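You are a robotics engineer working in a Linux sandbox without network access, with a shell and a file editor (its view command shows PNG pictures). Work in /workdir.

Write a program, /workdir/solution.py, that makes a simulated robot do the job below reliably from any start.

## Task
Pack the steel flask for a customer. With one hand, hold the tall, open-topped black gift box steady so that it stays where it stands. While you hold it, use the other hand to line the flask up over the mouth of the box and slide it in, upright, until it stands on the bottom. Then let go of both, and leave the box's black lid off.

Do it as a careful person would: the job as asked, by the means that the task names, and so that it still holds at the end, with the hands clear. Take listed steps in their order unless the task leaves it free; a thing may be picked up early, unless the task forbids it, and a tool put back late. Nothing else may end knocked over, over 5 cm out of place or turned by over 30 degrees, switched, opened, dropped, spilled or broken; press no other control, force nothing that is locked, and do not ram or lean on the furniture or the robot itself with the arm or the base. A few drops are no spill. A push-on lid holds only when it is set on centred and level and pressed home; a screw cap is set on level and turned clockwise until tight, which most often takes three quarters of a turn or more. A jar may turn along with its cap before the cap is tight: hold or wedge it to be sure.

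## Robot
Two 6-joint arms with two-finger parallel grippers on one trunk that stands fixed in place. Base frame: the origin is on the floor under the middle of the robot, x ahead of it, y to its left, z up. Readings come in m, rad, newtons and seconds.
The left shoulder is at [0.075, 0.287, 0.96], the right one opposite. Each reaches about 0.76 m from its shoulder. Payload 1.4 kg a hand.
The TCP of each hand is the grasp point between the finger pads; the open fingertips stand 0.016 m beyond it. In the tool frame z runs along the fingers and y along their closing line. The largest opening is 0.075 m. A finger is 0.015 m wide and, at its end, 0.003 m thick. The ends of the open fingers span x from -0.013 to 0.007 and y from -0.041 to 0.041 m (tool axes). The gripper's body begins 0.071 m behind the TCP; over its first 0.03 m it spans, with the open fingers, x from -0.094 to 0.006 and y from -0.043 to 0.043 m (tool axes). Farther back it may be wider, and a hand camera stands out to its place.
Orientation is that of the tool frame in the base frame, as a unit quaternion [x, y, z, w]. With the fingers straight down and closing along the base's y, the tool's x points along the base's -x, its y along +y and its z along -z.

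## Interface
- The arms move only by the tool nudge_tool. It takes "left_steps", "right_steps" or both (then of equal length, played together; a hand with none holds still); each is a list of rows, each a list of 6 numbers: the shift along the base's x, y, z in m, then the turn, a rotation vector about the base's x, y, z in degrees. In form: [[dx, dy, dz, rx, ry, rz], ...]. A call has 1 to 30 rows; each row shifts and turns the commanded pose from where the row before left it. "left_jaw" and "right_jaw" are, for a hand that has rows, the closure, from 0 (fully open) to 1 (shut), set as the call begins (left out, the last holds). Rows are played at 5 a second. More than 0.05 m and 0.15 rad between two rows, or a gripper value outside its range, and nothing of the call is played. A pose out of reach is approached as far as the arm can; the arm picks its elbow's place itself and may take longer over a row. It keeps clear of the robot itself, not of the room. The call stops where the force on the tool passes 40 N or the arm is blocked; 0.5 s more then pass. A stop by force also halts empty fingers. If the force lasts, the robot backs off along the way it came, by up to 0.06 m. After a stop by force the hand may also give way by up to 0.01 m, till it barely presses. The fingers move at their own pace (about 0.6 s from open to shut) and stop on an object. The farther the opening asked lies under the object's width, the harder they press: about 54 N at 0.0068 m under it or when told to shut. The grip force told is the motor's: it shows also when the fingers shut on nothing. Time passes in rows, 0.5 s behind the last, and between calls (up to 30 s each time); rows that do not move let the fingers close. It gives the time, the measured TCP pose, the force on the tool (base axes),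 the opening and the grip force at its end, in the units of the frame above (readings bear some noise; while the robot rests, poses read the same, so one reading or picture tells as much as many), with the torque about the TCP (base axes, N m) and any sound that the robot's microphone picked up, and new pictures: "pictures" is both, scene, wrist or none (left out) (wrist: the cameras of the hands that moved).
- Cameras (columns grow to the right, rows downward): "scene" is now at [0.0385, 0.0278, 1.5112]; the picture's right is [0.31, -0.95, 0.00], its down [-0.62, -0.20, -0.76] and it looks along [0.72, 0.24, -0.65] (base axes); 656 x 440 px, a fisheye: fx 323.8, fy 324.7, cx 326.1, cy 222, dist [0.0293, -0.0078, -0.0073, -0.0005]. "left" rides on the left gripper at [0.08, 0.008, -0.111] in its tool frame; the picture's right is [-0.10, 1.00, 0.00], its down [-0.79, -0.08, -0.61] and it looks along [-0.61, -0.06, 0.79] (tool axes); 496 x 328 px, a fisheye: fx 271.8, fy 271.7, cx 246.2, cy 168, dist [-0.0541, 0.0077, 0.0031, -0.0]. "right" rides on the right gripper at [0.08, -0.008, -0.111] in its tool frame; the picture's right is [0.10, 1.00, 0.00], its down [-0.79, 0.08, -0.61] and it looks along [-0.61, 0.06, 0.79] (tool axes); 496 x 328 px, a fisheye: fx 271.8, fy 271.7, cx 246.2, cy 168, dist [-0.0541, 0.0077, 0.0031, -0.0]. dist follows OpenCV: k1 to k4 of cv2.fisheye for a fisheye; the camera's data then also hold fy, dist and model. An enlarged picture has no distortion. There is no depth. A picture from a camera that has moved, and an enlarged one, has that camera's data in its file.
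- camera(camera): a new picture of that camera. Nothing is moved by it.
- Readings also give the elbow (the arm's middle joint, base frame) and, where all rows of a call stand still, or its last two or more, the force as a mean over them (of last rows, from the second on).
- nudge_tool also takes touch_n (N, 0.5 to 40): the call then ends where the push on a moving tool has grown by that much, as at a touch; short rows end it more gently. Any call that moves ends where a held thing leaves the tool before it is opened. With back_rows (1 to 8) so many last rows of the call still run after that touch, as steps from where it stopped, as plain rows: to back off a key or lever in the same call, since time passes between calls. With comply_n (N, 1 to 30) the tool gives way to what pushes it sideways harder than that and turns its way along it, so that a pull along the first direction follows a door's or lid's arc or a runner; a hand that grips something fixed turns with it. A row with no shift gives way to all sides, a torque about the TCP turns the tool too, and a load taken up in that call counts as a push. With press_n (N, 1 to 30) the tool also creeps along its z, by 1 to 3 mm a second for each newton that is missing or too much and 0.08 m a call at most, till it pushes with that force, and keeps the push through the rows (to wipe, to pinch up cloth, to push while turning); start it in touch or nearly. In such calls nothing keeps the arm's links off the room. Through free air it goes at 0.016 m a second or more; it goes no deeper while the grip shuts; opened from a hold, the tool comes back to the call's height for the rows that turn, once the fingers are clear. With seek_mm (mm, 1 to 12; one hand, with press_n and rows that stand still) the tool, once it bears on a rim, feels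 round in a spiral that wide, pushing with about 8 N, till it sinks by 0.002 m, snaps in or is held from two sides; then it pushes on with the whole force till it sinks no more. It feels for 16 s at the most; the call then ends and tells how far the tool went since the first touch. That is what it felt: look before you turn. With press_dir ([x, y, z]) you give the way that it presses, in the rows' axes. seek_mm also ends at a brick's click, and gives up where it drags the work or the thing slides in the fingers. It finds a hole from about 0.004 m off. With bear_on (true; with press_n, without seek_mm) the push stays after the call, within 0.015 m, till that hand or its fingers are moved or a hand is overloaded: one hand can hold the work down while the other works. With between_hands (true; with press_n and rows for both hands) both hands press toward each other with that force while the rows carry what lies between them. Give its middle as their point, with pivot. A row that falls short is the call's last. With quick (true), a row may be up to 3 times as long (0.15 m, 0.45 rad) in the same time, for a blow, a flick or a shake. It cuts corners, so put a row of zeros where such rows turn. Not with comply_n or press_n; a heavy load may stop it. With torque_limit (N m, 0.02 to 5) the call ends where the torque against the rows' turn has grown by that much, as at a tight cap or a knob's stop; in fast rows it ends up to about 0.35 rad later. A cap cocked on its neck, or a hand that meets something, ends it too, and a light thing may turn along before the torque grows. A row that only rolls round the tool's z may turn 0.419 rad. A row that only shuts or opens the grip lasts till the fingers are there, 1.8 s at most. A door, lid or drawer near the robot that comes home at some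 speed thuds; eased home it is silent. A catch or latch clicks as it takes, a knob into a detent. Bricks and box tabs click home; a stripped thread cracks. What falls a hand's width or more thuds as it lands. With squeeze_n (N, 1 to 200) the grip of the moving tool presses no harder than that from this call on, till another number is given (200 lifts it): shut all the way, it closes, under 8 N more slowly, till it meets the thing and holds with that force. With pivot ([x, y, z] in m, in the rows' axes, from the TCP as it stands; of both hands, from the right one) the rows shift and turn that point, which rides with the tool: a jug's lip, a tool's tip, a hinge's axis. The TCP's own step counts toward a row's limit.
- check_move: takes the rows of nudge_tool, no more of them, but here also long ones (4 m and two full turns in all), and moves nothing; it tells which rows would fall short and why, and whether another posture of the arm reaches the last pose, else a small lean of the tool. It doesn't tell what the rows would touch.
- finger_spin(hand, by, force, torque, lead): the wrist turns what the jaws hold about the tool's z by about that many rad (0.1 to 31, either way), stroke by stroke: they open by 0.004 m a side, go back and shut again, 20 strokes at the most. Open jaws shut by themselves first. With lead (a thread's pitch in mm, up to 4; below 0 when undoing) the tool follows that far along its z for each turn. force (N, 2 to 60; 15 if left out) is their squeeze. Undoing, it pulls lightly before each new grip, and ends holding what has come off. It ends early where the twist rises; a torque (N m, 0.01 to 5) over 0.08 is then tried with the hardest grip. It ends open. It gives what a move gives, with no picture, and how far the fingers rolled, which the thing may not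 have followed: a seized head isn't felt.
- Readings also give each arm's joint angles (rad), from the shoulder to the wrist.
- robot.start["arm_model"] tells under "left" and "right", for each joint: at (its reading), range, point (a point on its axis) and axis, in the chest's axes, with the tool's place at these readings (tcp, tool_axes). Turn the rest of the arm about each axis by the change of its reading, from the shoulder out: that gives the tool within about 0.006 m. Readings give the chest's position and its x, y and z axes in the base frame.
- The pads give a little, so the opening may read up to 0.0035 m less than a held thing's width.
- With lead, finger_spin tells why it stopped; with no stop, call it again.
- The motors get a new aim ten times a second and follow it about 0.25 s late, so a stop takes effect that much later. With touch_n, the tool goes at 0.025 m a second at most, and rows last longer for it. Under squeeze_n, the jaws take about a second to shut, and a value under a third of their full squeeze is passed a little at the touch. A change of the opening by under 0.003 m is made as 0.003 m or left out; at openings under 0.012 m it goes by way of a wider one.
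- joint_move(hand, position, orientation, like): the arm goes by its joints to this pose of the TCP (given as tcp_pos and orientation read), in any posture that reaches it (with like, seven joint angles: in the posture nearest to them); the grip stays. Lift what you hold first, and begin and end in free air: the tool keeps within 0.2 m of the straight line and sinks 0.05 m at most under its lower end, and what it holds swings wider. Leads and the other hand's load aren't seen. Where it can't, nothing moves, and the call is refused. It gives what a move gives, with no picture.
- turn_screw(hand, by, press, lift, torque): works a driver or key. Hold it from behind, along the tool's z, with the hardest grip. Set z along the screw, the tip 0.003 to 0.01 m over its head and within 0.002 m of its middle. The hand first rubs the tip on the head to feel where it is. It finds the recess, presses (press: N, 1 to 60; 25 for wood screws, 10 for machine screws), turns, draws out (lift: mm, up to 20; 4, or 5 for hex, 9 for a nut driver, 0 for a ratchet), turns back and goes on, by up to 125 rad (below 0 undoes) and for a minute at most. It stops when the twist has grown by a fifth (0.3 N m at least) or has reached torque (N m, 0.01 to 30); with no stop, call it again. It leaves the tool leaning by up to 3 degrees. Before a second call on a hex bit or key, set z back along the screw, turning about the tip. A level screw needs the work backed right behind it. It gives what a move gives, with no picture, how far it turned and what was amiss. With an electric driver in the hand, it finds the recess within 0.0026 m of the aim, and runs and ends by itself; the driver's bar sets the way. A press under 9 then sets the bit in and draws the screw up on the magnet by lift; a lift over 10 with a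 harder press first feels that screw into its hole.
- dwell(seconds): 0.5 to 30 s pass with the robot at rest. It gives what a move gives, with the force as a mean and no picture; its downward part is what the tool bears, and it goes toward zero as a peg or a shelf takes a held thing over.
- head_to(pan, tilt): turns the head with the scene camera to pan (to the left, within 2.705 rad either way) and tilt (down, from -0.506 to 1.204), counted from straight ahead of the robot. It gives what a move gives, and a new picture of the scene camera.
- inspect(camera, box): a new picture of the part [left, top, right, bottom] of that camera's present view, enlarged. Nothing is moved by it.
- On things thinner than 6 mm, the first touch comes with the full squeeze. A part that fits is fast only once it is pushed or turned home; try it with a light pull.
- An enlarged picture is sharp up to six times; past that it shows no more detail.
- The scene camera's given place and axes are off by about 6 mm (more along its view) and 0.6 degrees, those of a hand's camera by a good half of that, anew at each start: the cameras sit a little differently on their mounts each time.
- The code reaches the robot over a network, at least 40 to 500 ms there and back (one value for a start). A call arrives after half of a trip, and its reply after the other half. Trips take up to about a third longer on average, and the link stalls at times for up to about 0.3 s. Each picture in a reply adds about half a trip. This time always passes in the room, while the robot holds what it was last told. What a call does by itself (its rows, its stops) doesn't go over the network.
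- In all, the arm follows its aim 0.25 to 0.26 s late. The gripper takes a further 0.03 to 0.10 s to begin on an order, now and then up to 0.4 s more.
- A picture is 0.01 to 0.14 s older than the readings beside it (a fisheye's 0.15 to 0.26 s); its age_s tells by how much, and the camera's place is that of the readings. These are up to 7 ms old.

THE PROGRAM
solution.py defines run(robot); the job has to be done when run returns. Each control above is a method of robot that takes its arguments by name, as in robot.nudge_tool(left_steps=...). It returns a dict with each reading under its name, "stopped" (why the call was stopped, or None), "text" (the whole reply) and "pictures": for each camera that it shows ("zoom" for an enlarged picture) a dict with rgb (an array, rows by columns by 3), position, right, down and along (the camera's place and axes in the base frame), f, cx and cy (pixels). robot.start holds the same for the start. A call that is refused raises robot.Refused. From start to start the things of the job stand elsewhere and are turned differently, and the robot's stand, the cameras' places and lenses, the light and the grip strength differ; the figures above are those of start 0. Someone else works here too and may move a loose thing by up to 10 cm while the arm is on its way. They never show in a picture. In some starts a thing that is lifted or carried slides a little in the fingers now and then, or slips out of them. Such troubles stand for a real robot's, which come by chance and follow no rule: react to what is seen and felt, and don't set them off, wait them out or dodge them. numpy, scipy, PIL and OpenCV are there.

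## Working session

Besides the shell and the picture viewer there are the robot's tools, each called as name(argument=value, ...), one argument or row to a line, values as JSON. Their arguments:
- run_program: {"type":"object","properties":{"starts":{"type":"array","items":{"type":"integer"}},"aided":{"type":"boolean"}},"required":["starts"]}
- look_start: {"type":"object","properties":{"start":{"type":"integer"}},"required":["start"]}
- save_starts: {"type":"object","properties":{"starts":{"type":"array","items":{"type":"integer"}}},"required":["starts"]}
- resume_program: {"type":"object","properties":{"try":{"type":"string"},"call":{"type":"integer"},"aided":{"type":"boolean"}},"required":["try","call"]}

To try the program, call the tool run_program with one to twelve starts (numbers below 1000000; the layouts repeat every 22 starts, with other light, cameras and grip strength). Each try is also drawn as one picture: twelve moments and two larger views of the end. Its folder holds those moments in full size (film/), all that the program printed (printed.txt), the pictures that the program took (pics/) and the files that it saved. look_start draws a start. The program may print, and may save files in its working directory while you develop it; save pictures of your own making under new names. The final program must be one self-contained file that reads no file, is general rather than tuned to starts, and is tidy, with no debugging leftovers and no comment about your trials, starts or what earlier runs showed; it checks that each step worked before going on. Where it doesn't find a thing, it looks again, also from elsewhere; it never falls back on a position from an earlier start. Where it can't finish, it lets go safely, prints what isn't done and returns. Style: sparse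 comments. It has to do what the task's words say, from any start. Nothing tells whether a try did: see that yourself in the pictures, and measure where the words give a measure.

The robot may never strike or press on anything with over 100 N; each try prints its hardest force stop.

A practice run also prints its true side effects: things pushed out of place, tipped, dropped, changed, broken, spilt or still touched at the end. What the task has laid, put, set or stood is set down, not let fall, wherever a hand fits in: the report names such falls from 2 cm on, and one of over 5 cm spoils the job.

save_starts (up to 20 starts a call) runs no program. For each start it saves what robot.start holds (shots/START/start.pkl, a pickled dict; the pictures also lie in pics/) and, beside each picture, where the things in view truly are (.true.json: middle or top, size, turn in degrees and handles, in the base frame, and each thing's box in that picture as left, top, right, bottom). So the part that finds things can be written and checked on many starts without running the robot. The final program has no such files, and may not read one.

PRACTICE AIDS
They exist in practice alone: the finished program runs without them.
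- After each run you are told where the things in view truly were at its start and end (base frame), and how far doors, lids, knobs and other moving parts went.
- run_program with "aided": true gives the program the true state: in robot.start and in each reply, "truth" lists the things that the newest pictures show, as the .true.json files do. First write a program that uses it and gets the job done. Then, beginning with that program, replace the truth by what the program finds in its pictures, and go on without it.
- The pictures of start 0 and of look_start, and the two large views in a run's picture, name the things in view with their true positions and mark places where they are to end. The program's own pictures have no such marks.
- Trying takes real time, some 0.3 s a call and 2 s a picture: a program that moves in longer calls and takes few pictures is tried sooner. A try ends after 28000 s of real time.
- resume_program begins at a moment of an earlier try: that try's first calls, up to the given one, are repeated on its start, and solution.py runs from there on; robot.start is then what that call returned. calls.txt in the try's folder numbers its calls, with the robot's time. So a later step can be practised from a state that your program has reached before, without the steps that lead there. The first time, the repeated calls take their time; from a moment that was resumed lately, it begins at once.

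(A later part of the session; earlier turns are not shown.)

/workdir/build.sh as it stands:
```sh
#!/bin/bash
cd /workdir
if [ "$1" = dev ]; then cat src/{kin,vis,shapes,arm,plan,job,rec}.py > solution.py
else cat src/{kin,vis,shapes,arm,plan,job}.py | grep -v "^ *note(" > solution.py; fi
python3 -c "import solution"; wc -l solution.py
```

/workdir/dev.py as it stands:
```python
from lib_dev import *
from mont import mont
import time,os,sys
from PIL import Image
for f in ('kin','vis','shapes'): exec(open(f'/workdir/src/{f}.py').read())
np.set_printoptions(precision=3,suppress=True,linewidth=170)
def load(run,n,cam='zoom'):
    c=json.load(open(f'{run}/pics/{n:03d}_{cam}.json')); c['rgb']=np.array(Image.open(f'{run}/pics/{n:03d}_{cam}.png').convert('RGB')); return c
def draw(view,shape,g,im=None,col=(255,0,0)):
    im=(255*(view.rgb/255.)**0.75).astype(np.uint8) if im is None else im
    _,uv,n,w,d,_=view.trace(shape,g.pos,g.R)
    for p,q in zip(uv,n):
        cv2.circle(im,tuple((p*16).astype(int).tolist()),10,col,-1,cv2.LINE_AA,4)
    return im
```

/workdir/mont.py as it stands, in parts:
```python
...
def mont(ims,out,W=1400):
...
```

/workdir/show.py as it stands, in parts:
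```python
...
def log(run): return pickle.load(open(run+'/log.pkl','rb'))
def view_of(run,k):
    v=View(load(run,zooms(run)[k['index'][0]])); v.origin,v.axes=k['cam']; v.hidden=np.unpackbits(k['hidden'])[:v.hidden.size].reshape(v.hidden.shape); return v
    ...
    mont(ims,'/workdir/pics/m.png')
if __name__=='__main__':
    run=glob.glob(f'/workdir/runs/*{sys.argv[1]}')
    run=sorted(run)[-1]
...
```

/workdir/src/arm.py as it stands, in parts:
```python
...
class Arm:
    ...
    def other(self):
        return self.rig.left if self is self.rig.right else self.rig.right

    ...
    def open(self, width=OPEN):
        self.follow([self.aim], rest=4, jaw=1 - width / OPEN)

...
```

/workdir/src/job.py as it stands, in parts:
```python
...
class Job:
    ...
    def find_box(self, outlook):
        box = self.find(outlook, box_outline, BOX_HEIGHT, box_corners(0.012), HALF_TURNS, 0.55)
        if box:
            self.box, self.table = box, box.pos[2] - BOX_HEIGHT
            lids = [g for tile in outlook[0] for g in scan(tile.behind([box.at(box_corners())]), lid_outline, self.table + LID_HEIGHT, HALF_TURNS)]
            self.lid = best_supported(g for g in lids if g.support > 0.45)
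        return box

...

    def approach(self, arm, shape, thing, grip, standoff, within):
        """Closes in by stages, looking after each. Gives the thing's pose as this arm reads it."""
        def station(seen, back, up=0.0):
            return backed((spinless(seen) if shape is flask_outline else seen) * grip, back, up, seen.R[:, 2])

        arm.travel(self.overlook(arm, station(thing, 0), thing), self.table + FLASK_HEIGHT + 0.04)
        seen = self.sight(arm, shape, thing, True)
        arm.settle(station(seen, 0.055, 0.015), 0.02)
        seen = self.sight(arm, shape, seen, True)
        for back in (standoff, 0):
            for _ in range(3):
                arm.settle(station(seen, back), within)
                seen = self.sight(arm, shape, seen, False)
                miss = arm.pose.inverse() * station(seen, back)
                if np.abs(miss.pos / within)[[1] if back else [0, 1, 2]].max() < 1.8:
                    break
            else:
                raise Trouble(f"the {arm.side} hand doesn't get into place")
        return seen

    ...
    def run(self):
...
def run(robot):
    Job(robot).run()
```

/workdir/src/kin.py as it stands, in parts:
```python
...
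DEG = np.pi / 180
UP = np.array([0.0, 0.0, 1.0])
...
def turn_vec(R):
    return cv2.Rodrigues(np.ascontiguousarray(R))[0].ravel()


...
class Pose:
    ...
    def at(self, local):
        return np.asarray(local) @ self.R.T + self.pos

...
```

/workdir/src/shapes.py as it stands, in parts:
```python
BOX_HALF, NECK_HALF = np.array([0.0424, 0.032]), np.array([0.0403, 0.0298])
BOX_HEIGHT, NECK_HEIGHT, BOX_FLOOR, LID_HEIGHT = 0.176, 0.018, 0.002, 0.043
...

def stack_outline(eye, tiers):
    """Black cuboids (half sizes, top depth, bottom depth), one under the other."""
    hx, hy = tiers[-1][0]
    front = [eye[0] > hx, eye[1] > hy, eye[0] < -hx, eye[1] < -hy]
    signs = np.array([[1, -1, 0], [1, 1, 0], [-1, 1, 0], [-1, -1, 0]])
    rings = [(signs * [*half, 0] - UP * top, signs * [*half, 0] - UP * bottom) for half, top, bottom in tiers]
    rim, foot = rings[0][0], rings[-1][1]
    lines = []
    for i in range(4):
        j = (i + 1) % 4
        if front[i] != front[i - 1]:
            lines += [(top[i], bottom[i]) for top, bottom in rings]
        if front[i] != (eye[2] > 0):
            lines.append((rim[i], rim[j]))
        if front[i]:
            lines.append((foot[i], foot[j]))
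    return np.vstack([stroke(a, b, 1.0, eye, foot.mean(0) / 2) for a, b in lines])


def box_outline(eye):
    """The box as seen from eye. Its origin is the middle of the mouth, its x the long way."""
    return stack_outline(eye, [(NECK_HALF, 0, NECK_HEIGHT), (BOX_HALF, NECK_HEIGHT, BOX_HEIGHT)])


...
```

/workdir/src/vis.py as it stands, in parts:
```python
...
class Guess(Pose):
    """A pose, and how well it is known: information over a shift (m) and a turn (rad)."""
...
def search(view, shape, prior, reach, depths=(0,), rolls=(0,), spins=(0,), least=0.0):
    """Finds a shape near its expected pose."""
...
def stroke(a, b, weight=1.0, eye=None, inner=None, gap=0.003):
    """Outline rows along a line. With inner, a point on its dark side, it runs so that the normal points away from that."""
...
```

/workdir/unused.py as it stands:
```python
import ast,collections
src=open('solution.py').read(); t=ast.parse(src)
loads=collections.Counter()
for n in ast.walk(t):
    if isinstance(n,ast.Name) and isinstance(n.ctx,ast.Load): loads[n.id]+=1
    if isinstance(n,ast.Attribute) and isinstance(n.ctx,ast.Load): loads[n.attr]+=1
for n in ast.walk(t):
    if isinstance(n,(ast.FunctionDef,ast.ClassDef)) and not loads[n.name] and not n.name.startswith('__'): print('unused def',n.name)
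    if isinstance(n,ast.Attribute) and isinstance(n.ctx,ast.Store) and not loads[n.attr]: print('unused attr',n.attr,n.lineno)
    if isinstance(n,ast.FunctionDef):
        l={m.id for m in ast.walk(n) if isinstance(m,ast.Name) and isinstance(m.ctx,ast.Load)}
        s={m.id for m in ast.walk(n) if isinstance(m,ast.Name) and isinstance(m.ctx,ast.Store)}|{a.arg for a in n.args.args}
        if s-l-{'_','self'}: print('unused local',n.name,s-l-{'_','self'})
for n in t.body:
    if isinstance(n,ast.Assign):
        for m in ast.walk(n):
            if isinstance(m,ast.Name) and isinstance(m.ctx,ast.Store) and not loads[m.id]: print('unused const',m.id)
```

View /workdir/pics/m.png

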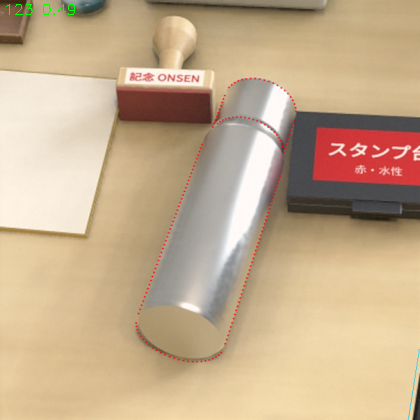

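```bash
cd /workdir && nproc && cat > t35.py <<'E'
from show import *
from multiprocessing import Pool
cv2.setNumThreads(1)
def outline2(graze,w):
  def f(eye, tiers=[(NECK_HALF, 0, NECK_HEIGHT), (BOX_HALF, NECK_HEIGHT, BOX_HEIGHT)]):
    hx, hy = tiers[-1][0]
    ahead = np.array([eye[0] - hx, eye[1] - hy, -eye[0] - hx, -eye[1] - hy])
    front, dull = ahead > 0, ahead > graze*np.hypot(*eye[:2])
    signs = np.array([[1, -1, 0], [1, 1, 0], [-1, 1, 0], [-1, -1, 0]])
    rings = [(signs * [*half, 0] - UP * top, signs * [*half, 0] - UP * bottom) for half, top, bottom in tiers]
    rim, foot = rings[0][0], rings[-1][1]
    lines,extra = [],[]
    for i in range(4):
        j = (i + 1) % 4
        if front[i] != front[i - 1]:
            lines += [(top[i], bottom[i]) for top, bottom in rings]
        elif dull[i] != dull[i-1]:
            k=i if dull[i] else i-1
            extra += [stroke(top[i], bottom[i], w, eye, (rim[k]+foot[(k+1)%4])/2) for top, bottom in rings]
        if front[i] != (eye[2] > 0):
            lines.append((rim[i], rim[j]))
        if front[i]:
            lines.append((foot[i], foot[j]))
    return np.vstack([stroke(a, b, 1.0, eye, foot.mean(0) / 2) for a, b in lines]+extra)
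  return f
def outline3(graze):
  def f(eye, tiers=[(NECK_HALF, 0, NECK_HEIGHT), (BOX_HALF, NECK_HEIGHT, BOX_HEIGHT)]):
    hx, hy = tiers[-1][0]
    ahead = np.array([eye[0] - hx, eye[1] - hy, -eye[0] - hx, -eye[1] - hy])
    front, dull = ahead > 0, ahead > graze*np.hypot(*eye[:2])
    signs = np.array([[1, -1, 0], [1, 1, 0], [-1, 1, 0], [-1, -1, 0]])
    rings = [(signs * [*half, 0] - UP * top, signs * [*half, 0] - UP * bottom) for half, top, bottom in tiers]
    rim, foot = rings[0][0], rings[-1][1]
    lines = []
    for i in range(4):
        j = (i + 1) % 4
        if front[i] != front[i - 1] or dull[i] != dull[i-1]:
            lines += [(top[i], bottom[i], front[i] != front[i-1] and dull[i] != dull[i-1]) for top, bottom in rings]
        if front[i] != (eye[2] > 0):
            lines.append((rim[i], rim[j], dull[i] or not front[i]))
        if front[i]:
            lines.append((foot[i], foot[j], dull[i]))
    return np.vstack([stroke(a, b, 1.0, eye, foot.mean(0) / 2 if d else None) for a, b, d in lines])
  return f
S=(-0.1,-0.05,0,0.05,0.1)
V={'now':(box_outline,0.1,0.06,S),'tight':(box_outline,0.015,0.01,(0,)),'vtight':(box_outline,0.006,0.004,(0,)),
   'o2':(outline2(0.3,1),0.1,0.06,S),'o2t':(outline2(0.3,1),0.025,0.02,S),'o3':(outline3(0.3),0.1,0.06,S),'o3t':(outline3(0.3),0.025,0.02,S)}
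def one(run):
    L=log(run); out={v:[] for v in V}; seq=[]
    for i,(n,k,r) in enumerate(L):
        if n=='search' and k['where']==['approach','sight'] and k['shape']=='box_outline': seq.append(k)
        elif seq and (n=='trouble' or n=='packing'): break
    views=[view_of(run,k) for k in seq]
    for name,(shape,sw,sn,spins) in V.items():
        g=Pose(*seq[0]['out'][:2])
        for k,view in zip(seq[1:],views[1:]):
            if k['a'][0]==0.04: f=search(view,shape,Guess(*g,0.015,0.06,sw),0.04,np.linspace(-0.024,0.024,5),np.linspace(-0.09,0.09,5),spins)
            else: f=search(view,shape,Guess(*g,0.005,0.02,sn),0.012,(-0.006,0,0.006),(-0.02,0,0.02),spins)
            near=np.array([-0.04,0,-0.05])
            out[name].append((f.support,turn_vec(f.R@g.R.T)[2]/DEG,np.linalg.norm(f.at(near)-g.at(near))*1000,k['a'][0]==0.04)); g=f
    return run,out
if __name__=='__main__':
    runs=sorted(r for p in sys.argv[1:] for r in glob.glob('/workdir/runs/'+p))
    R=Pool(4).map(one,runs); pickle.dump(R,open('t35.pkl','wb'))
    for name in V:
        a=np.array([x for r,o in R for x in o[name]]); w=a[:,3]>0
        print(name,'sup',np.percentile(a[:,0],[0,5,50]).round(2),'dyaw wide',np.percentile(abs(a[w,1]),[50,90,100]).round(1),'near',np.percentile(abs(a[~w,1]),[50,90,100]).round(1),'dpos',np.percentile(a[~w,2],[50,90,100]).round(1),
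          [r[14:].replace('_start','/') for r,o in R if max(abs(x[1]) for x in o[name])>2.5])
E
time OMP_NUM_THREADS=1 python3 t35.py '014_*' '022_*' '023_*'
```

```text
2
now sup [0.58 0.67 0.85] dyaw wide [0.8 2.1 7.8] near [0.2 0.5 7.8] dpos [1.8 3.6 7.7] ['022/1110', '023/2207', '023/2210', '023/2211']
tight sup [0.27 0.63 0.85] dyaw wide [0.1 0.4 1. ] near [0.1 0.3 0.8] dpos [ 1.8  3.6 24.4] []
vtight sup [0.27 0.62 0.84] dyaw wide [0.  0.1 0.3] near [0.  0.1 0.2] dpos [ 1.8  3.6 25.6] []
o2 sup [0.52 0.73 0.85] dyaw wide [0.9 2.9 9.3] near [0.2 0.6 6.9] dpos [1.8 3.6 9.6] ['014/230', '022/1110', '023/2207', '023/2210', '023/2211']
o2t sup [0.66 0.72 0.85] dyaw wide [0.3 1.  7.7] near [0.2 0.8 6.9] dpos [1.8 3.5 9.6] ['022/1110', '023/2210']
o3 sup [0.75 0.77 0.85] dyaw wide [0.8 1.6 3. ] near [0.2 0.4 1.5] dpos [1.8 3.3 4.1] ['023/2207', '023/2211']
o3t sup [0.74 0.77 0.85] dyaw wide [0.2 0.6 1.1] near [0.2 0.7 1.5] dpos [1.8 3.2 4.1] []
real	1m30.951s
user	2m55.168s
sys	0m2.507s
```

```bash
cd /workdir && python3 - <<'E'
s=open('src/shapes.py').read()
i=s.index('def stack_outline'); j=s.index('def box_outline')
s=s[:i]+'''def stack_outline(eye, tiers):
    """Black cuboids (half sizes, top depth, bottom depth), one under the other. A face seen at a grazing angle may shine."""
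    ahead = np.r_[eye[:2], -eye[:2]] - np.tile(tiers[-1][0], 2)
    front, dull = ahead > 0, ahead > 0.3 * np.hypot(*eye[:2])
    signs = np.array([[1, -1, 0], [1, 1, 0], [-1, 1, 0], [-1, -1, 0]])
    rings = [(signs * [*half, 0] - UP * top, signs * [*half, 0] - UP * bottom) for half, top, bottom in tiers]
    rim, foot = rings[0][0], rings[-1][1]
    lines = []
    for i in range(4):
        j = (i + 1) % 4
        borders = front[i] != front[i - 1], dull[i] != dull[i - 1]
        if any(borders):
            lines += [(top[i], bottom[i], all(borders)) for top, bottom in rings]
        if front[i] != (eye[2] > 0):
            lines.append((rim[i], rim[j], front[i] == dull[i]))
        if front[i]:
            lines.append((foot[i], foot[j], dull[i]))
    return np.vstack([stroke(a, b, 1.0, eye, foot.mean(0) / 2 if dark else None) for a, b, dark in lines])


'''+s[j:]
open('src/shapes.py','w').write(s)
E
cat > t36.py <<'E'
from show import *
from multiprocessing import Pool
import collections
cv2.setNumThreads(1)
def one(run):
    out=[]
    for i,(n,k,r) in enumerate(log(run)):
        if n=='search' and k['shape']=='box_outline' and k['where'][0]!='approach':
            p=k['prior']; g=search(view_of(run,k),box_outline,Guess(p[0],p[1],info=p[2]),*k['a'],**k['k']); o=k['out']
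            out.append((k['where'][-1],o[3],g.support,np.linalg.norm(g.pos-o[0])*1000,np.linalg.norm(turn_vec(g.R@o[1].T))/DEG,run[14:].replace('_start','/')+f':{i}'))
    return out
if __name__=='__main__':
    runs=sorted(r for p in sys.argv[1:] for r in glob.glob('/workdir/runs/'+p))
    G=collections.defaultdict(list)
    for o in Pool(2).map(one,runs):
        for x in o: G[x[0]].append(x[1:])
    for k,v in G.items():
        a=np.array([x[:4] for x in v]); P=lambda c,q:np.percentile(a[:,c],q).round(2)
        print(k,len(v),'old',P(0,[0,10,50]),'new',P(1,[0,10,50]),'mm',P(2,[90,100]),'deg',P(3,[90,100]),v[a[:,2].argmax()][4])
E
time OMP_NUM_THREADS=1 python3 t36.py '021_*' '022_*' '023_*'
```

```text
find 46 old [0.69 0.71 0.82] new [0.71 0.76 0.83] mm [0.82 2.37] deg [0.11 0.29] 023/2211:13
sight 39 old [0.64 0.81 0.86] new [0.66 0.81 0.86] mm [0.   1.64] deg [0.   1.21] 022/1110:44
hold_box 39 old [0.43 0.55 0.72] new [0.43 0.6  0.75] mm [0.25 0.7 ] deg [0.12 0.29] 023/2200:42
measure 193 old [0.39 0.48 0.74] new [0.39 0.54 0.75] mm [0.2  0.62] deg [0.19 1.7 ] 023/2200:88
side_look 159 old [0.59 0.73 0.82] new [0.46 0.73 0.82] mm [0.   1.28] deg [0.   0.79] 023/2210:233
mouth_look 147 old [0.16 0.34 0.56] new [0.19 0.35 0.59] mm [0.42 8.85] deg [0.69 2.12] 022/1105:252
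is_packed 43 old [0.63 0.66 0.78] new [0.64 0.73 0.79] mm [0.64 1.08] deg [0.19 1.19] 023/2211:215
real	1m5.452s
user	1m44.999s
sys	0m2.912s
```

```bash
cd /workdir; cat > t37.py <<'E'
from t36 import *
res=[]
for run in ['023_start2210','022_start1110','022_start1105','023_start2211','023_start2207']:
    res+=one('/workdir/runs/'+run)
pick=sorted([r for r in res if r[0]=='side_look'],key=lambda r:r[2])[:2]+sorted([r for r in res if r[0]=='mouth_look'],key=lambda r:-r[3])[:1]
ims=[]
for r in pick:
    print(r); a,i=r[5].split(':'); run='/workdir/runs/'+a.replace('/','_start'); k=log(run)[int(i)][1]; p=k['prior']; v=view_of(run,k)
    g=search(v,box_outline,Guess(p[0],p[1],info=p[2]),*k['a'],**k['k']); ims.append(cv2.resize(draw(v,box_outline,g),(420,420),interpolation=cv2.INTER_AREA))
mont(ims,'pics/m.png')
E
python3 t37.py
```

```text
('side_look', 0.5866105568597492, 0.4552957357760272, np.float64(0.9226955888540506), np.float64(0.7853265520852322), '023/2210:297')
('side_look', 0.65205007350344, 0.5537363016053287, np.float64(1.0934861086154144), np.float64(0.5989363337373069), '023/2210:283')
('mouth_look', 0.4163855164493961, 0.43657471942106046, np.float64(8.854747947284329), np.float64(2.1167599246531417), '022/1105:252')
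```

View /workdir/pics/m.png

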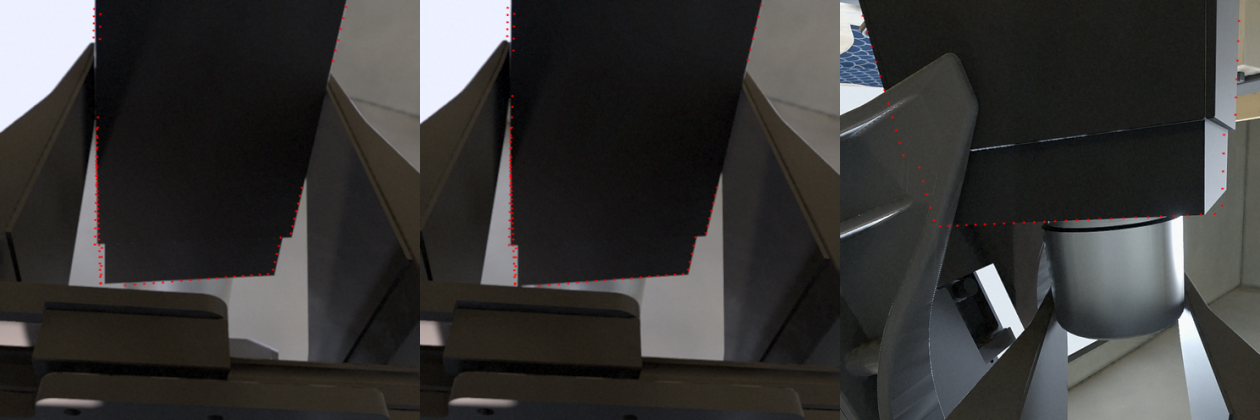

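```bash
cd /workdir && rm -rf bak/src_v6 && cp -r src bak/src_v6 && ./build.sh dev
```

```text
1498 solution.py
```

run_program(
  starts=[2210,2232,2254,2229,2233,2222],
  aided=true,
)

```text
start 2210: the program ran to its end; ended at 146 s after 85 calls; force stops 0; side effects: none; picture: runs/024_start2210/film.png
truly, at the start (base frame, m): tall gift box middle [0.405, -0.056, 0.884], turned -40.0 degrees; steel flask middle [0.421, 0.213, 0.889], turned 69.0 degrees; tall gift box inside top [0.405, -0.056, 0.798], turned -40.0 degrees; black box lid middle [0.555, -0.271, 0.818], turned -88.0 degrees; parcel scale tare button middle [0.64, -0.438, 0.815], slid to -0.0 (shut 0.0, open 0.002); pen box middle [0.484, 0.482, 0.814], turned -88.0 degrees; souvenir stamp middle [0.652, 0.068, 0.835], turned -78.0 degrees; glass pen middle [0.484, 0.482, 0.826], turned -88.0 degrees; pen box lid middle [0.484, 0.482, 0.807], turned -88.0 degrees; writing board middle [0.658, 0.188, 0.797], turned -92.0 degrees; pen box middle [0.484, 0.528, 0.814], turned -88.0 degrees; writing board middle [0.657, 0.333, 0.797], turned -85.0 degrees; glass pen middle [0.486, 0.528, 0.826], turned -88.0 degrees
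truly, at the end (base frame, m): tall gift box middle [0.41, -0.057, 0.884], turned -35.0 degrees; steel flask middle [0.417, -0.065, 0.891], turned -4.0 degrees; glass pen middle [0.484, 0.482, 0.826], turned -88.0 degrees; ink bottle cap middle [0.67, 0.514, 0.943], turned -78.0 degrees; price card middle [0.662, 0.607, 0.998], turned -91.0 degrees; pen box middle [0.484, 0.482, 0.814], turned -88.0 degrees; glass pen middle [0.486, 0.528, 0.826], turned -88.0 degrees; card holder middle [0.664, 0.607, 0.989], turned -91.0 degrees; ink bottle cap middle [0.659, 0.574, 0.943], turned -60.0 degrees; pen box lid middle [0.484, 0.482, 0.807], turned -88.0 degrees; pen box middle [0.484, 0.528, 0.814], turned -88.0 degrees; glass pen middle [0.483, 0.573, 0.826], turned -88.0 degrees; pen box lid middle [0.484, 0.528, 0.807], turned -88.0 degrees; nib guard middle [0.559, 0.531, 0.828], turned -88.0 degrees; price card middle [0.601, 0.597, 0.881], turned -88.0 degrees; ink bottle middle [0.67, 0.514, 0.913], turned -78.0 degrees
truly, parts that move: parcel scale tare button slides from 0 (shut) to 2 (open) mm: -0 at the start, -0 to -0 on the way, -0 at the end; ink pad lid turns from 0 (shut) to 120 (open) degrees: -0 at the start, -0 to -0 on the way, -0 at the end; bath start key slides from 0 (shut) to 3 (open) mm: -0 at the start, -0 to -0 on the way, -0 at the end
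The flask stands in the box.

start 2232: the program ran to its end; ended at 164 s after 81 calls; force stops 0; side effects: none; picture: runs/024_start2232/film.png
truly, at the start (base frame, m): tall gift box middle [0.405, -0.056, 0.892], turned -40.0 degrees; steel flask middle [0.421, 0.213, 0.897], turned 69.0 degrees; tall gift box inside top [0.405, -0.056, 0.806], turned -40.0 degrees; black box lid middle [0.555, -0.271, 0.826], turned -88.0 degrees; souvenir stamp middle [0.652, 0.068, 0.843], turned -78.0 degrees; writing board middle [0.658, 0.188, 0.805], turned -92.0 degrees; pen box middle [0.484, 0.483, 0.821], turned -88.0 degrees; glass pen middle [0.484, 0.483, 0.833], turned -88.0 degrees; pen box lid middle [0.484, 0.483, 0.815], turned -88.0 degrees; writing board middle [0.657, 0.333, 0.805], turned -85.0 degrees; ink pad lid middle [0.659, -0.042, 0.819], turned to -0.0 degrees (shut 0.0, open 120.0)
truly, at the end (base frame, m): tall gift box middle [0.406, -0.057, 0.892], turned -38.0 degrees; steel flask middle [0.415, -0.059, 0.899], turned 5.0 degrees; glass pen middle [0.484, 0.483, 0.833], turned -88.0 degrees; pen box middle [0.484, 0.483, 0.821], turned -88.0 degrees; glass pen middle [0.486, 0.528, 0.833], turned -88.0 degrees; ink bottle cap middle [0.67, 0.514, 0.95], turned -78.0 degrees; price card middle [0.662, 0.607, 1.006], turned -91.0 degrees; pen box lid middle [0.484, 0.483, 0.815], turned -88.0 degrees; pen box middle [0.484, 0.528, 0.821], turned -88.0 degrees; card holder middle [0.663, 0.607, 0.996], turned -91.0 degrees; ink bottle cap middle [0.659, 0.574, 0.95], turned -60.0 degrees; glass pen middle [0.483, 0.573, 0.833], turned -88.0 degrees; pen box lid middle [0.484, 0.528, 0.815], turned -88.0 degrees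; nib guard middle [0.559, 0.531, 0.836], turned -88.0 degrees; pen box middle [0.485, 0.573, 0.821], turned -88.0 degrees; price card middle [0.601, 0.598, 0.889], turned -88.0 degrees
truly, parts that move: ink pad lid turns from 0 (shut) to 120 (open) degrees: -0 at the start, -0 to -0 on the way, -0 at the end; bath start key slides from 0 (shut) to 3 (open) mm: -0 at the start, -0 to -0 on the way, -0 at the end
The flask stands in the box.

start 2254: the program ran to its end; ended at 138 s after 84 calls; force stops 0; side effects: none; picture: runs/024_start2254/film.png
truly, at the start (base frame, m): tall gift box middle [0.405, -0.056, 0.889], turned -40.0 degrees; steel flask middle [0.421, 0.213, 0.894], turned 69.0 degrees; black box lid middle [0.555, -0.271, 0.823], turned -88.0 degrees; souvenir stamp middle [0.652, 0.068, 0.84], turned -78.0 degrees; ink pad lid middle [0.659, -0.042, 0.817], turned to -0.0 degrees (shut 0.0, open 120.0); ink pad middle [0.662, -0.042, 0.807], turned -88.0 degrees; writing board middle [0.658, 0.188, 0.802], turned -92.0 degrees; pen box middle [0.484, 0.482, 0.819], turned -88.0 degrees; glass pen middle [0.484, 0.482, 0.83], turned -88.0 degrees; pen box lid middle [0.484, 0.482, 0.812], turned -88.0 degrees; writing board middle [0.657, 0.333, 0.802], turned -85.0 degrees
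truly, at the end (base frame, m): tall gift box middle [0.408, -0.058, 0.889], turned -35.0 degrees; steel flask middle [0.414, -0.066, 0.896], turned -9.0 degrees; glass pen middle [0.484, 0.482, 0.83], turned -88.0 degrees; pen box middle [0.484, 0.482, 0.819], turned -88.0 degrees; ink bottle cap middle [0.67, 0.514, 0.948], turned -78.0 degrees; glass pen middle [0.486, 0.528, 0.83], turned -88.0 degrees; price card middle [0.662, 0.607, 1.003], turned -91.0 degrees; pen box lid middle [0.484, 0.482, 0.812], turned -88.0 degrees; pen box middle [0.484, 0.528, 0.819], turned -88.0 degrees; card holder middle [0.664, 0.607, 0.994], turned -91.0 degrees; ink bottle cap middle [0.659, 0.574, 0.948], turned -60.0 degrees; glass pen middle [0.483, 0.573, 0.83], turned -88.0 degrees; pen box lid middle [0.484, 0.528, 0.812], turned -88.0 degrees; nib guard middle [0.559, 0.531, 0.833], turned -88.0 degrees; pen box middle [0.485, 0.573, 0.819], turned -88.0 degrees; price card middle [0.601, 0.597, 0.886], turned -88.0 degrees
truly, parts that move: ink pad lid turns from 0 (shut) to 120 (open) degrees: -0 at the start, -0 to -0 on the way, -0 at the end; bath start key slides from 0 (shut) to 3 (open) mm: -0 at the start, -0 to -0 on the way, -0 at the end
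The flask stands in the box.

start 2229: the program ran to its end; ended at 412 s after 214 calls; force stops 0; side effects: none; picture: runs/024_start2229/film.png
truly, at the start (base frame, m): tall gift box middle [0.501, -0.045, 0.886], turned -178.0 degrees; steel flask middle [0.574, 0.059, 0.891], turned 142.0 degrees; black box lid middle [0.493, -0.286, 0.82], turned -97.0 degrees; ink pad lid middle [0.632, -0.077, 0.813], turned to -0.0 degrees (shut 0.0, open 120.0); ink pad middle [0.635, -0.077, 0.804], turned -97.0 degrees; souvenir stamp middle [0.643, 0.033, 0.837], turned -87.0 degrees; writing board middle [0.668, 0.151, 0.799], turned -101.0 degrees; pen box middle [0.543, 0.469, 0.815], turned -97.0 degrees; glass pen middle [0.543, 0.469, 0.827], turned -97.0 degrees; pen box lid middle [0.543, 0.469, 0.809], turned -97.0 degrees
truly, at the end (base frame, m): tall gift box middle [0.5, -0.042, 0.886], turned -179.0 degrees; steel flask middle [0.513, -0.044, 0.893], turned 109.0 degrees; glass pen middle [0.543, 0.469, 0.827], turned -97.0 degrees; pen box middle [0.543, 0.469, 0.815], turned -97.0 degrees; glass pen middle [0.552, 0.514, 0.827], turned -97.0 degrees; pen box lid middle [0.543, 0.469, 0.809], turned -97.0 degrees; pen box middle [0.55, 0.514, 0.815], turned -97.0 degrees; pen box lid middle [0.55, 0.514, 0.809], turned -97.0 degrees; glass pen middle [0.557, 0.559, 0.827], turned -97.0 degrees; ink bottle cap middle [0.732, 0.47, 0.944], turned -87.0 degrees; pen box middle [0.559, 0.558, 0.815], turned -97.0 degrees; black box lid middle [0.493, -0.286, 0.82], turned -97.0 degrees; nib guard middle [0.625, 0.505, 0.83], turned -97.0 degrees; price card middle [0.739, 0.564, 1.0], turned -100.0 degrees; pen box lid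 middle [0.559, 0.558, 0.809], turned -97.0 degrees; ink bottle cap middle [0.73, 0.532, 0.944], turned -69.0 degrees
truly, parts that move: ink pad lid turns from 0 (shut) to 120 (open) degrees: -0 at the start, -0 to -0 on the way, -0 at the end; parcel scale tare button slides from 0 (shut) to 2 (open) mm: -0 at the start, -0 to -0 on the way, -0 at the end; bath timer dial turns from 0 (shut) to 180 (open) degrees: 0 at the start, 0 to 0 on the way, 0 at the end; printer power switch slides from 0 (shut) to 10 (open) mm: 0 at the start, 0 to 0 on the way, 0 at the end; bath start key slides from 0 (shut) to 3 (open) mm: -0 at the start, -0 to -0 on the way, -0 at the end; bath lid turns from 0 (shut) to 105 (open) degrees: -0 at the start, -0 to -0 on the way, -0 at the end; print key slides from 0 (shut) to 3 (open) mm: -0 at the start, -0 to -0 on the way, -0 at the end
Trouble: stopped in row 6 (left hand): the held thing left the tool; the commanded pose is now the measured one
Trouble: the flask has slid to the edge of the fingers
Trouble: stopped in row 7 (left hand): the held thing left the tool; the commanded pose is now the measured one
The flask stands in the box.

start 2233: the program ran to its end; ended at 143 s after 96 calls; force stops 0; side effects: none; picture: runs/024_start2233/film.png
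truly, at the start (base frame, m): tall gift box middle [0.451, -0.044, 0.895], turned 0.0 degrees; steel flask middle [0.568, 0.065, 0.9], turned -85.0 degrees; black box lid middle [0.536, -0.281, 0.828], turned -91.0 degrees; souvenir stamp middle [0.653, 0.052, 0.846], turned -81.0 degrees; writing board middle [0.665, 0.172, 0.808], turned -95.0 degrees; pen box middle [0.509, 0.476, 0.824], turned -91.0 degrees; glass pen middle [0.509, 0.476, 0.836], turned -91.0 degrees; pen box lid middle [0.509, 0.476, 0.817], turned -91.0 degrees; ink pad lid middle [0.653, -0.058, 0.822], turned to -0.0 degrees (shut 0.0, open 120.0); ink pad middle [0.656, -0.058, 0.813], turned -91.0 degrees
truly, at the end (base frame, m): tall gift box middle [0.45, -0.042, 0.895], turned 0.0 degrees; steel flask middle [0.463, -0.044, 0.902], turned -126.0 degrees; glass pen middle [0.509, 0.476, 0.836], turned -91.0 degrees; pen box middle [0.509, 0.476, 0.824], turned -91.0 degrees; glass pen middle [0.513, 0.521, 0.836], turned -91.0 degrees; pen box lid middle [0.509, 0.476, 0.817], turned -91.0 degrees; pen box middle [0.511, 0.521, 0.824], turned -91.0 degrees; ink bottle cap middle [0.697, 0.497, 0.953], turned -81.0 degrees; price card middle [0.694, 0.59, 1.009], turned -94.0 degrees; glass pen middle [0.513, 0.566, 0.836], turned -91.0 degrees; pen box lid middle [0.511, 0.521, 0.817], turned -91.0 degrees; card holder middle [0.695, 0.59, 0.999], turned -94.0 degrees; ink bottle cap middle [0.689, 0.558, 0.953], turned -63.0 degrees; pen box middle [0.515, 0.566, 0.824], turned -91.0 degrees; nib guard middle [0.586, 0.52, 0.839], turned -91.0 degrees; price card middle [0.632, 0.584, 0.891], turned -91.0 degrees
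truly, parts that move: ink pad lid turns from 0 (shut) to 120 (open) degrees: -0 at the start, -0 to -0 on the way, -0 at the end; parcel scale tare button slides from 0 (shut) to 2 (open) mm: -0 at the start, -0 to -0 on the way, -0 at the end; bath timer dial turns from 0 (shut) to 180 (open) degrees: 0 at the start, 0 to 0 on the way, 0 at the end; bath start key slides from 0 (shut) to 3 (open) mm: -0 at the start, -0 to -0 on the way, -0 at the end; bath lid turns from 0 (shut) to 105 (open) degrees: -0 at the start, -0 to -0 on the way, -0 at the end; printer power switch slides from 0 (shut) to 10 (open) mm: 0 at the start, 0 to 0 on the way, 0 at the end
The flask stands in the box.

start 2222: the program ran to its end; ended at 139 s after 83 calls; force stops 0; side effects: none; picture: runs/024_start2222/film.png
truly, at the start (base frame, m): tall gift box middle [0.619, -0.17, 0.887], turned -99.0 degrees; steel flask middle [0.429, 0.184, 0.892], turned -168.0 degrees; tall gift box inside top [0.619, -0.17, 0.8], turned -99.0 degrees; black box lid middle [0.546, -0.275, 0.82], turned -97.0 degrees; ink pad lid middle [0.684, -0.065, 0.814], turned to -0.0 degrees (shut 0.0, open 120.0)
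truly, at the end (base frame, m): tall gift box middle [0.62, -0.17, 0.887], turned -101.0 degrees; steel flask middle [0.623, -0.167, 0.894], turned -169.0 degrees; tall gift box inside top [0.62, -0.17, 0.8], turned -101.0 degrees; black box lid middle [0.546, -0.275, 0.82], turned -97.0 degrees; glass pen middle [0.592, 0.48, 0.828], turned -97.0 degrees; parcel scale tare button middle [0.604, -0.454, 0.818], slid to -0.0 (shut 0.0, open 0.002); pen box middle [0.592, 0.48, 0.816], turned -97.0 degrees; pen box lid middle [0.592, 0.48, 0.809], turned -97.0 degrees; glass pen middle [0.601, 0.525, 0.828], turned -97.0 degrees; pen box middle [0.599, 0.525, 0.816], turned -97.0 degrees; pen box lid middle [0.599, 0.525, 0.809], turned -97.0 degrees; glass pen middle [0.605, 0.57, 0.828], turned -97.0 degrees; pen box middle [0.607, 0.569, 0.816], turned -97.0 degrees; pen box lid middle [0.607, 0.569, 0.809], turned -97.0 degrees; nib guard middle [0.674, 0.516, 0.83], turned -97.0 degrees; glass pen middle [0.605, 0.617, 0.828], turned -97.0 degrees
truly, parts that move: ink pad lid turns from 0 (shut) to 120 (open) degrees: -0 at the start, -0 to -0 on the way, -0 at the end; parcel scale tare button slides from 0 (shut) to 2 (open) mm: -0 at the start, -0 to -0 on the way, -0 at the end; print key slides from 0 (shut) to 3 (open) mm: -0 at the start, -0 to -0 on the way, -0 at the end; printer power switch slides from 0 (shut) to 10 (open) mm: 0 at the start, 0 to 0 on the way, 0 at the end; printer lid turns from 0 (shut) to 105 (open) degrees: -0 at the start, -0 to -0 on the way, -0 at the end; bath start key slides from 0 (shut) to 3 (open) mm: -0 at the start, -0 to -0 on the way, -0 at the end
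The flask stands in the box.
```

```bash
cd /workdir && python3 - <<'E'
s=open('src/kin.py').read()
if not s.startswith('"""'):
    open('src/kin.py','w').write('"""Holds the gift box with one hand and lowers the steel flask into it with the other."""\n'+s)
E
./build.sh && python3 unused.py; grep -n "#\|open(\|pickle\|truth\|note(" solution.py; grep -n -i '""".*\(trial\|start \|earlier\|tried\)' solution.py; awk 'length>150' solution.py | wc -l; md5sum solution.py
```

```text
1440 solution.py
684:    def open(self, width=OPEN):
779:    # From a low hold the hand's camera can't see the flask come in, which matters unless the head looks the long way.
976:    # Finding things
1052:    # Taking hold
1146:    # Moving a fallen or badly placed flask
1184:    # Following the held flask
1253:    # Packing
1339:    # Letting go
1342:        self.packer.open(self.packer.width + 0.0065)
1365:            arm.open()
1375:    # The whole job
0
fb2c343d226d274b982b0f200b93db11  solution.py
```

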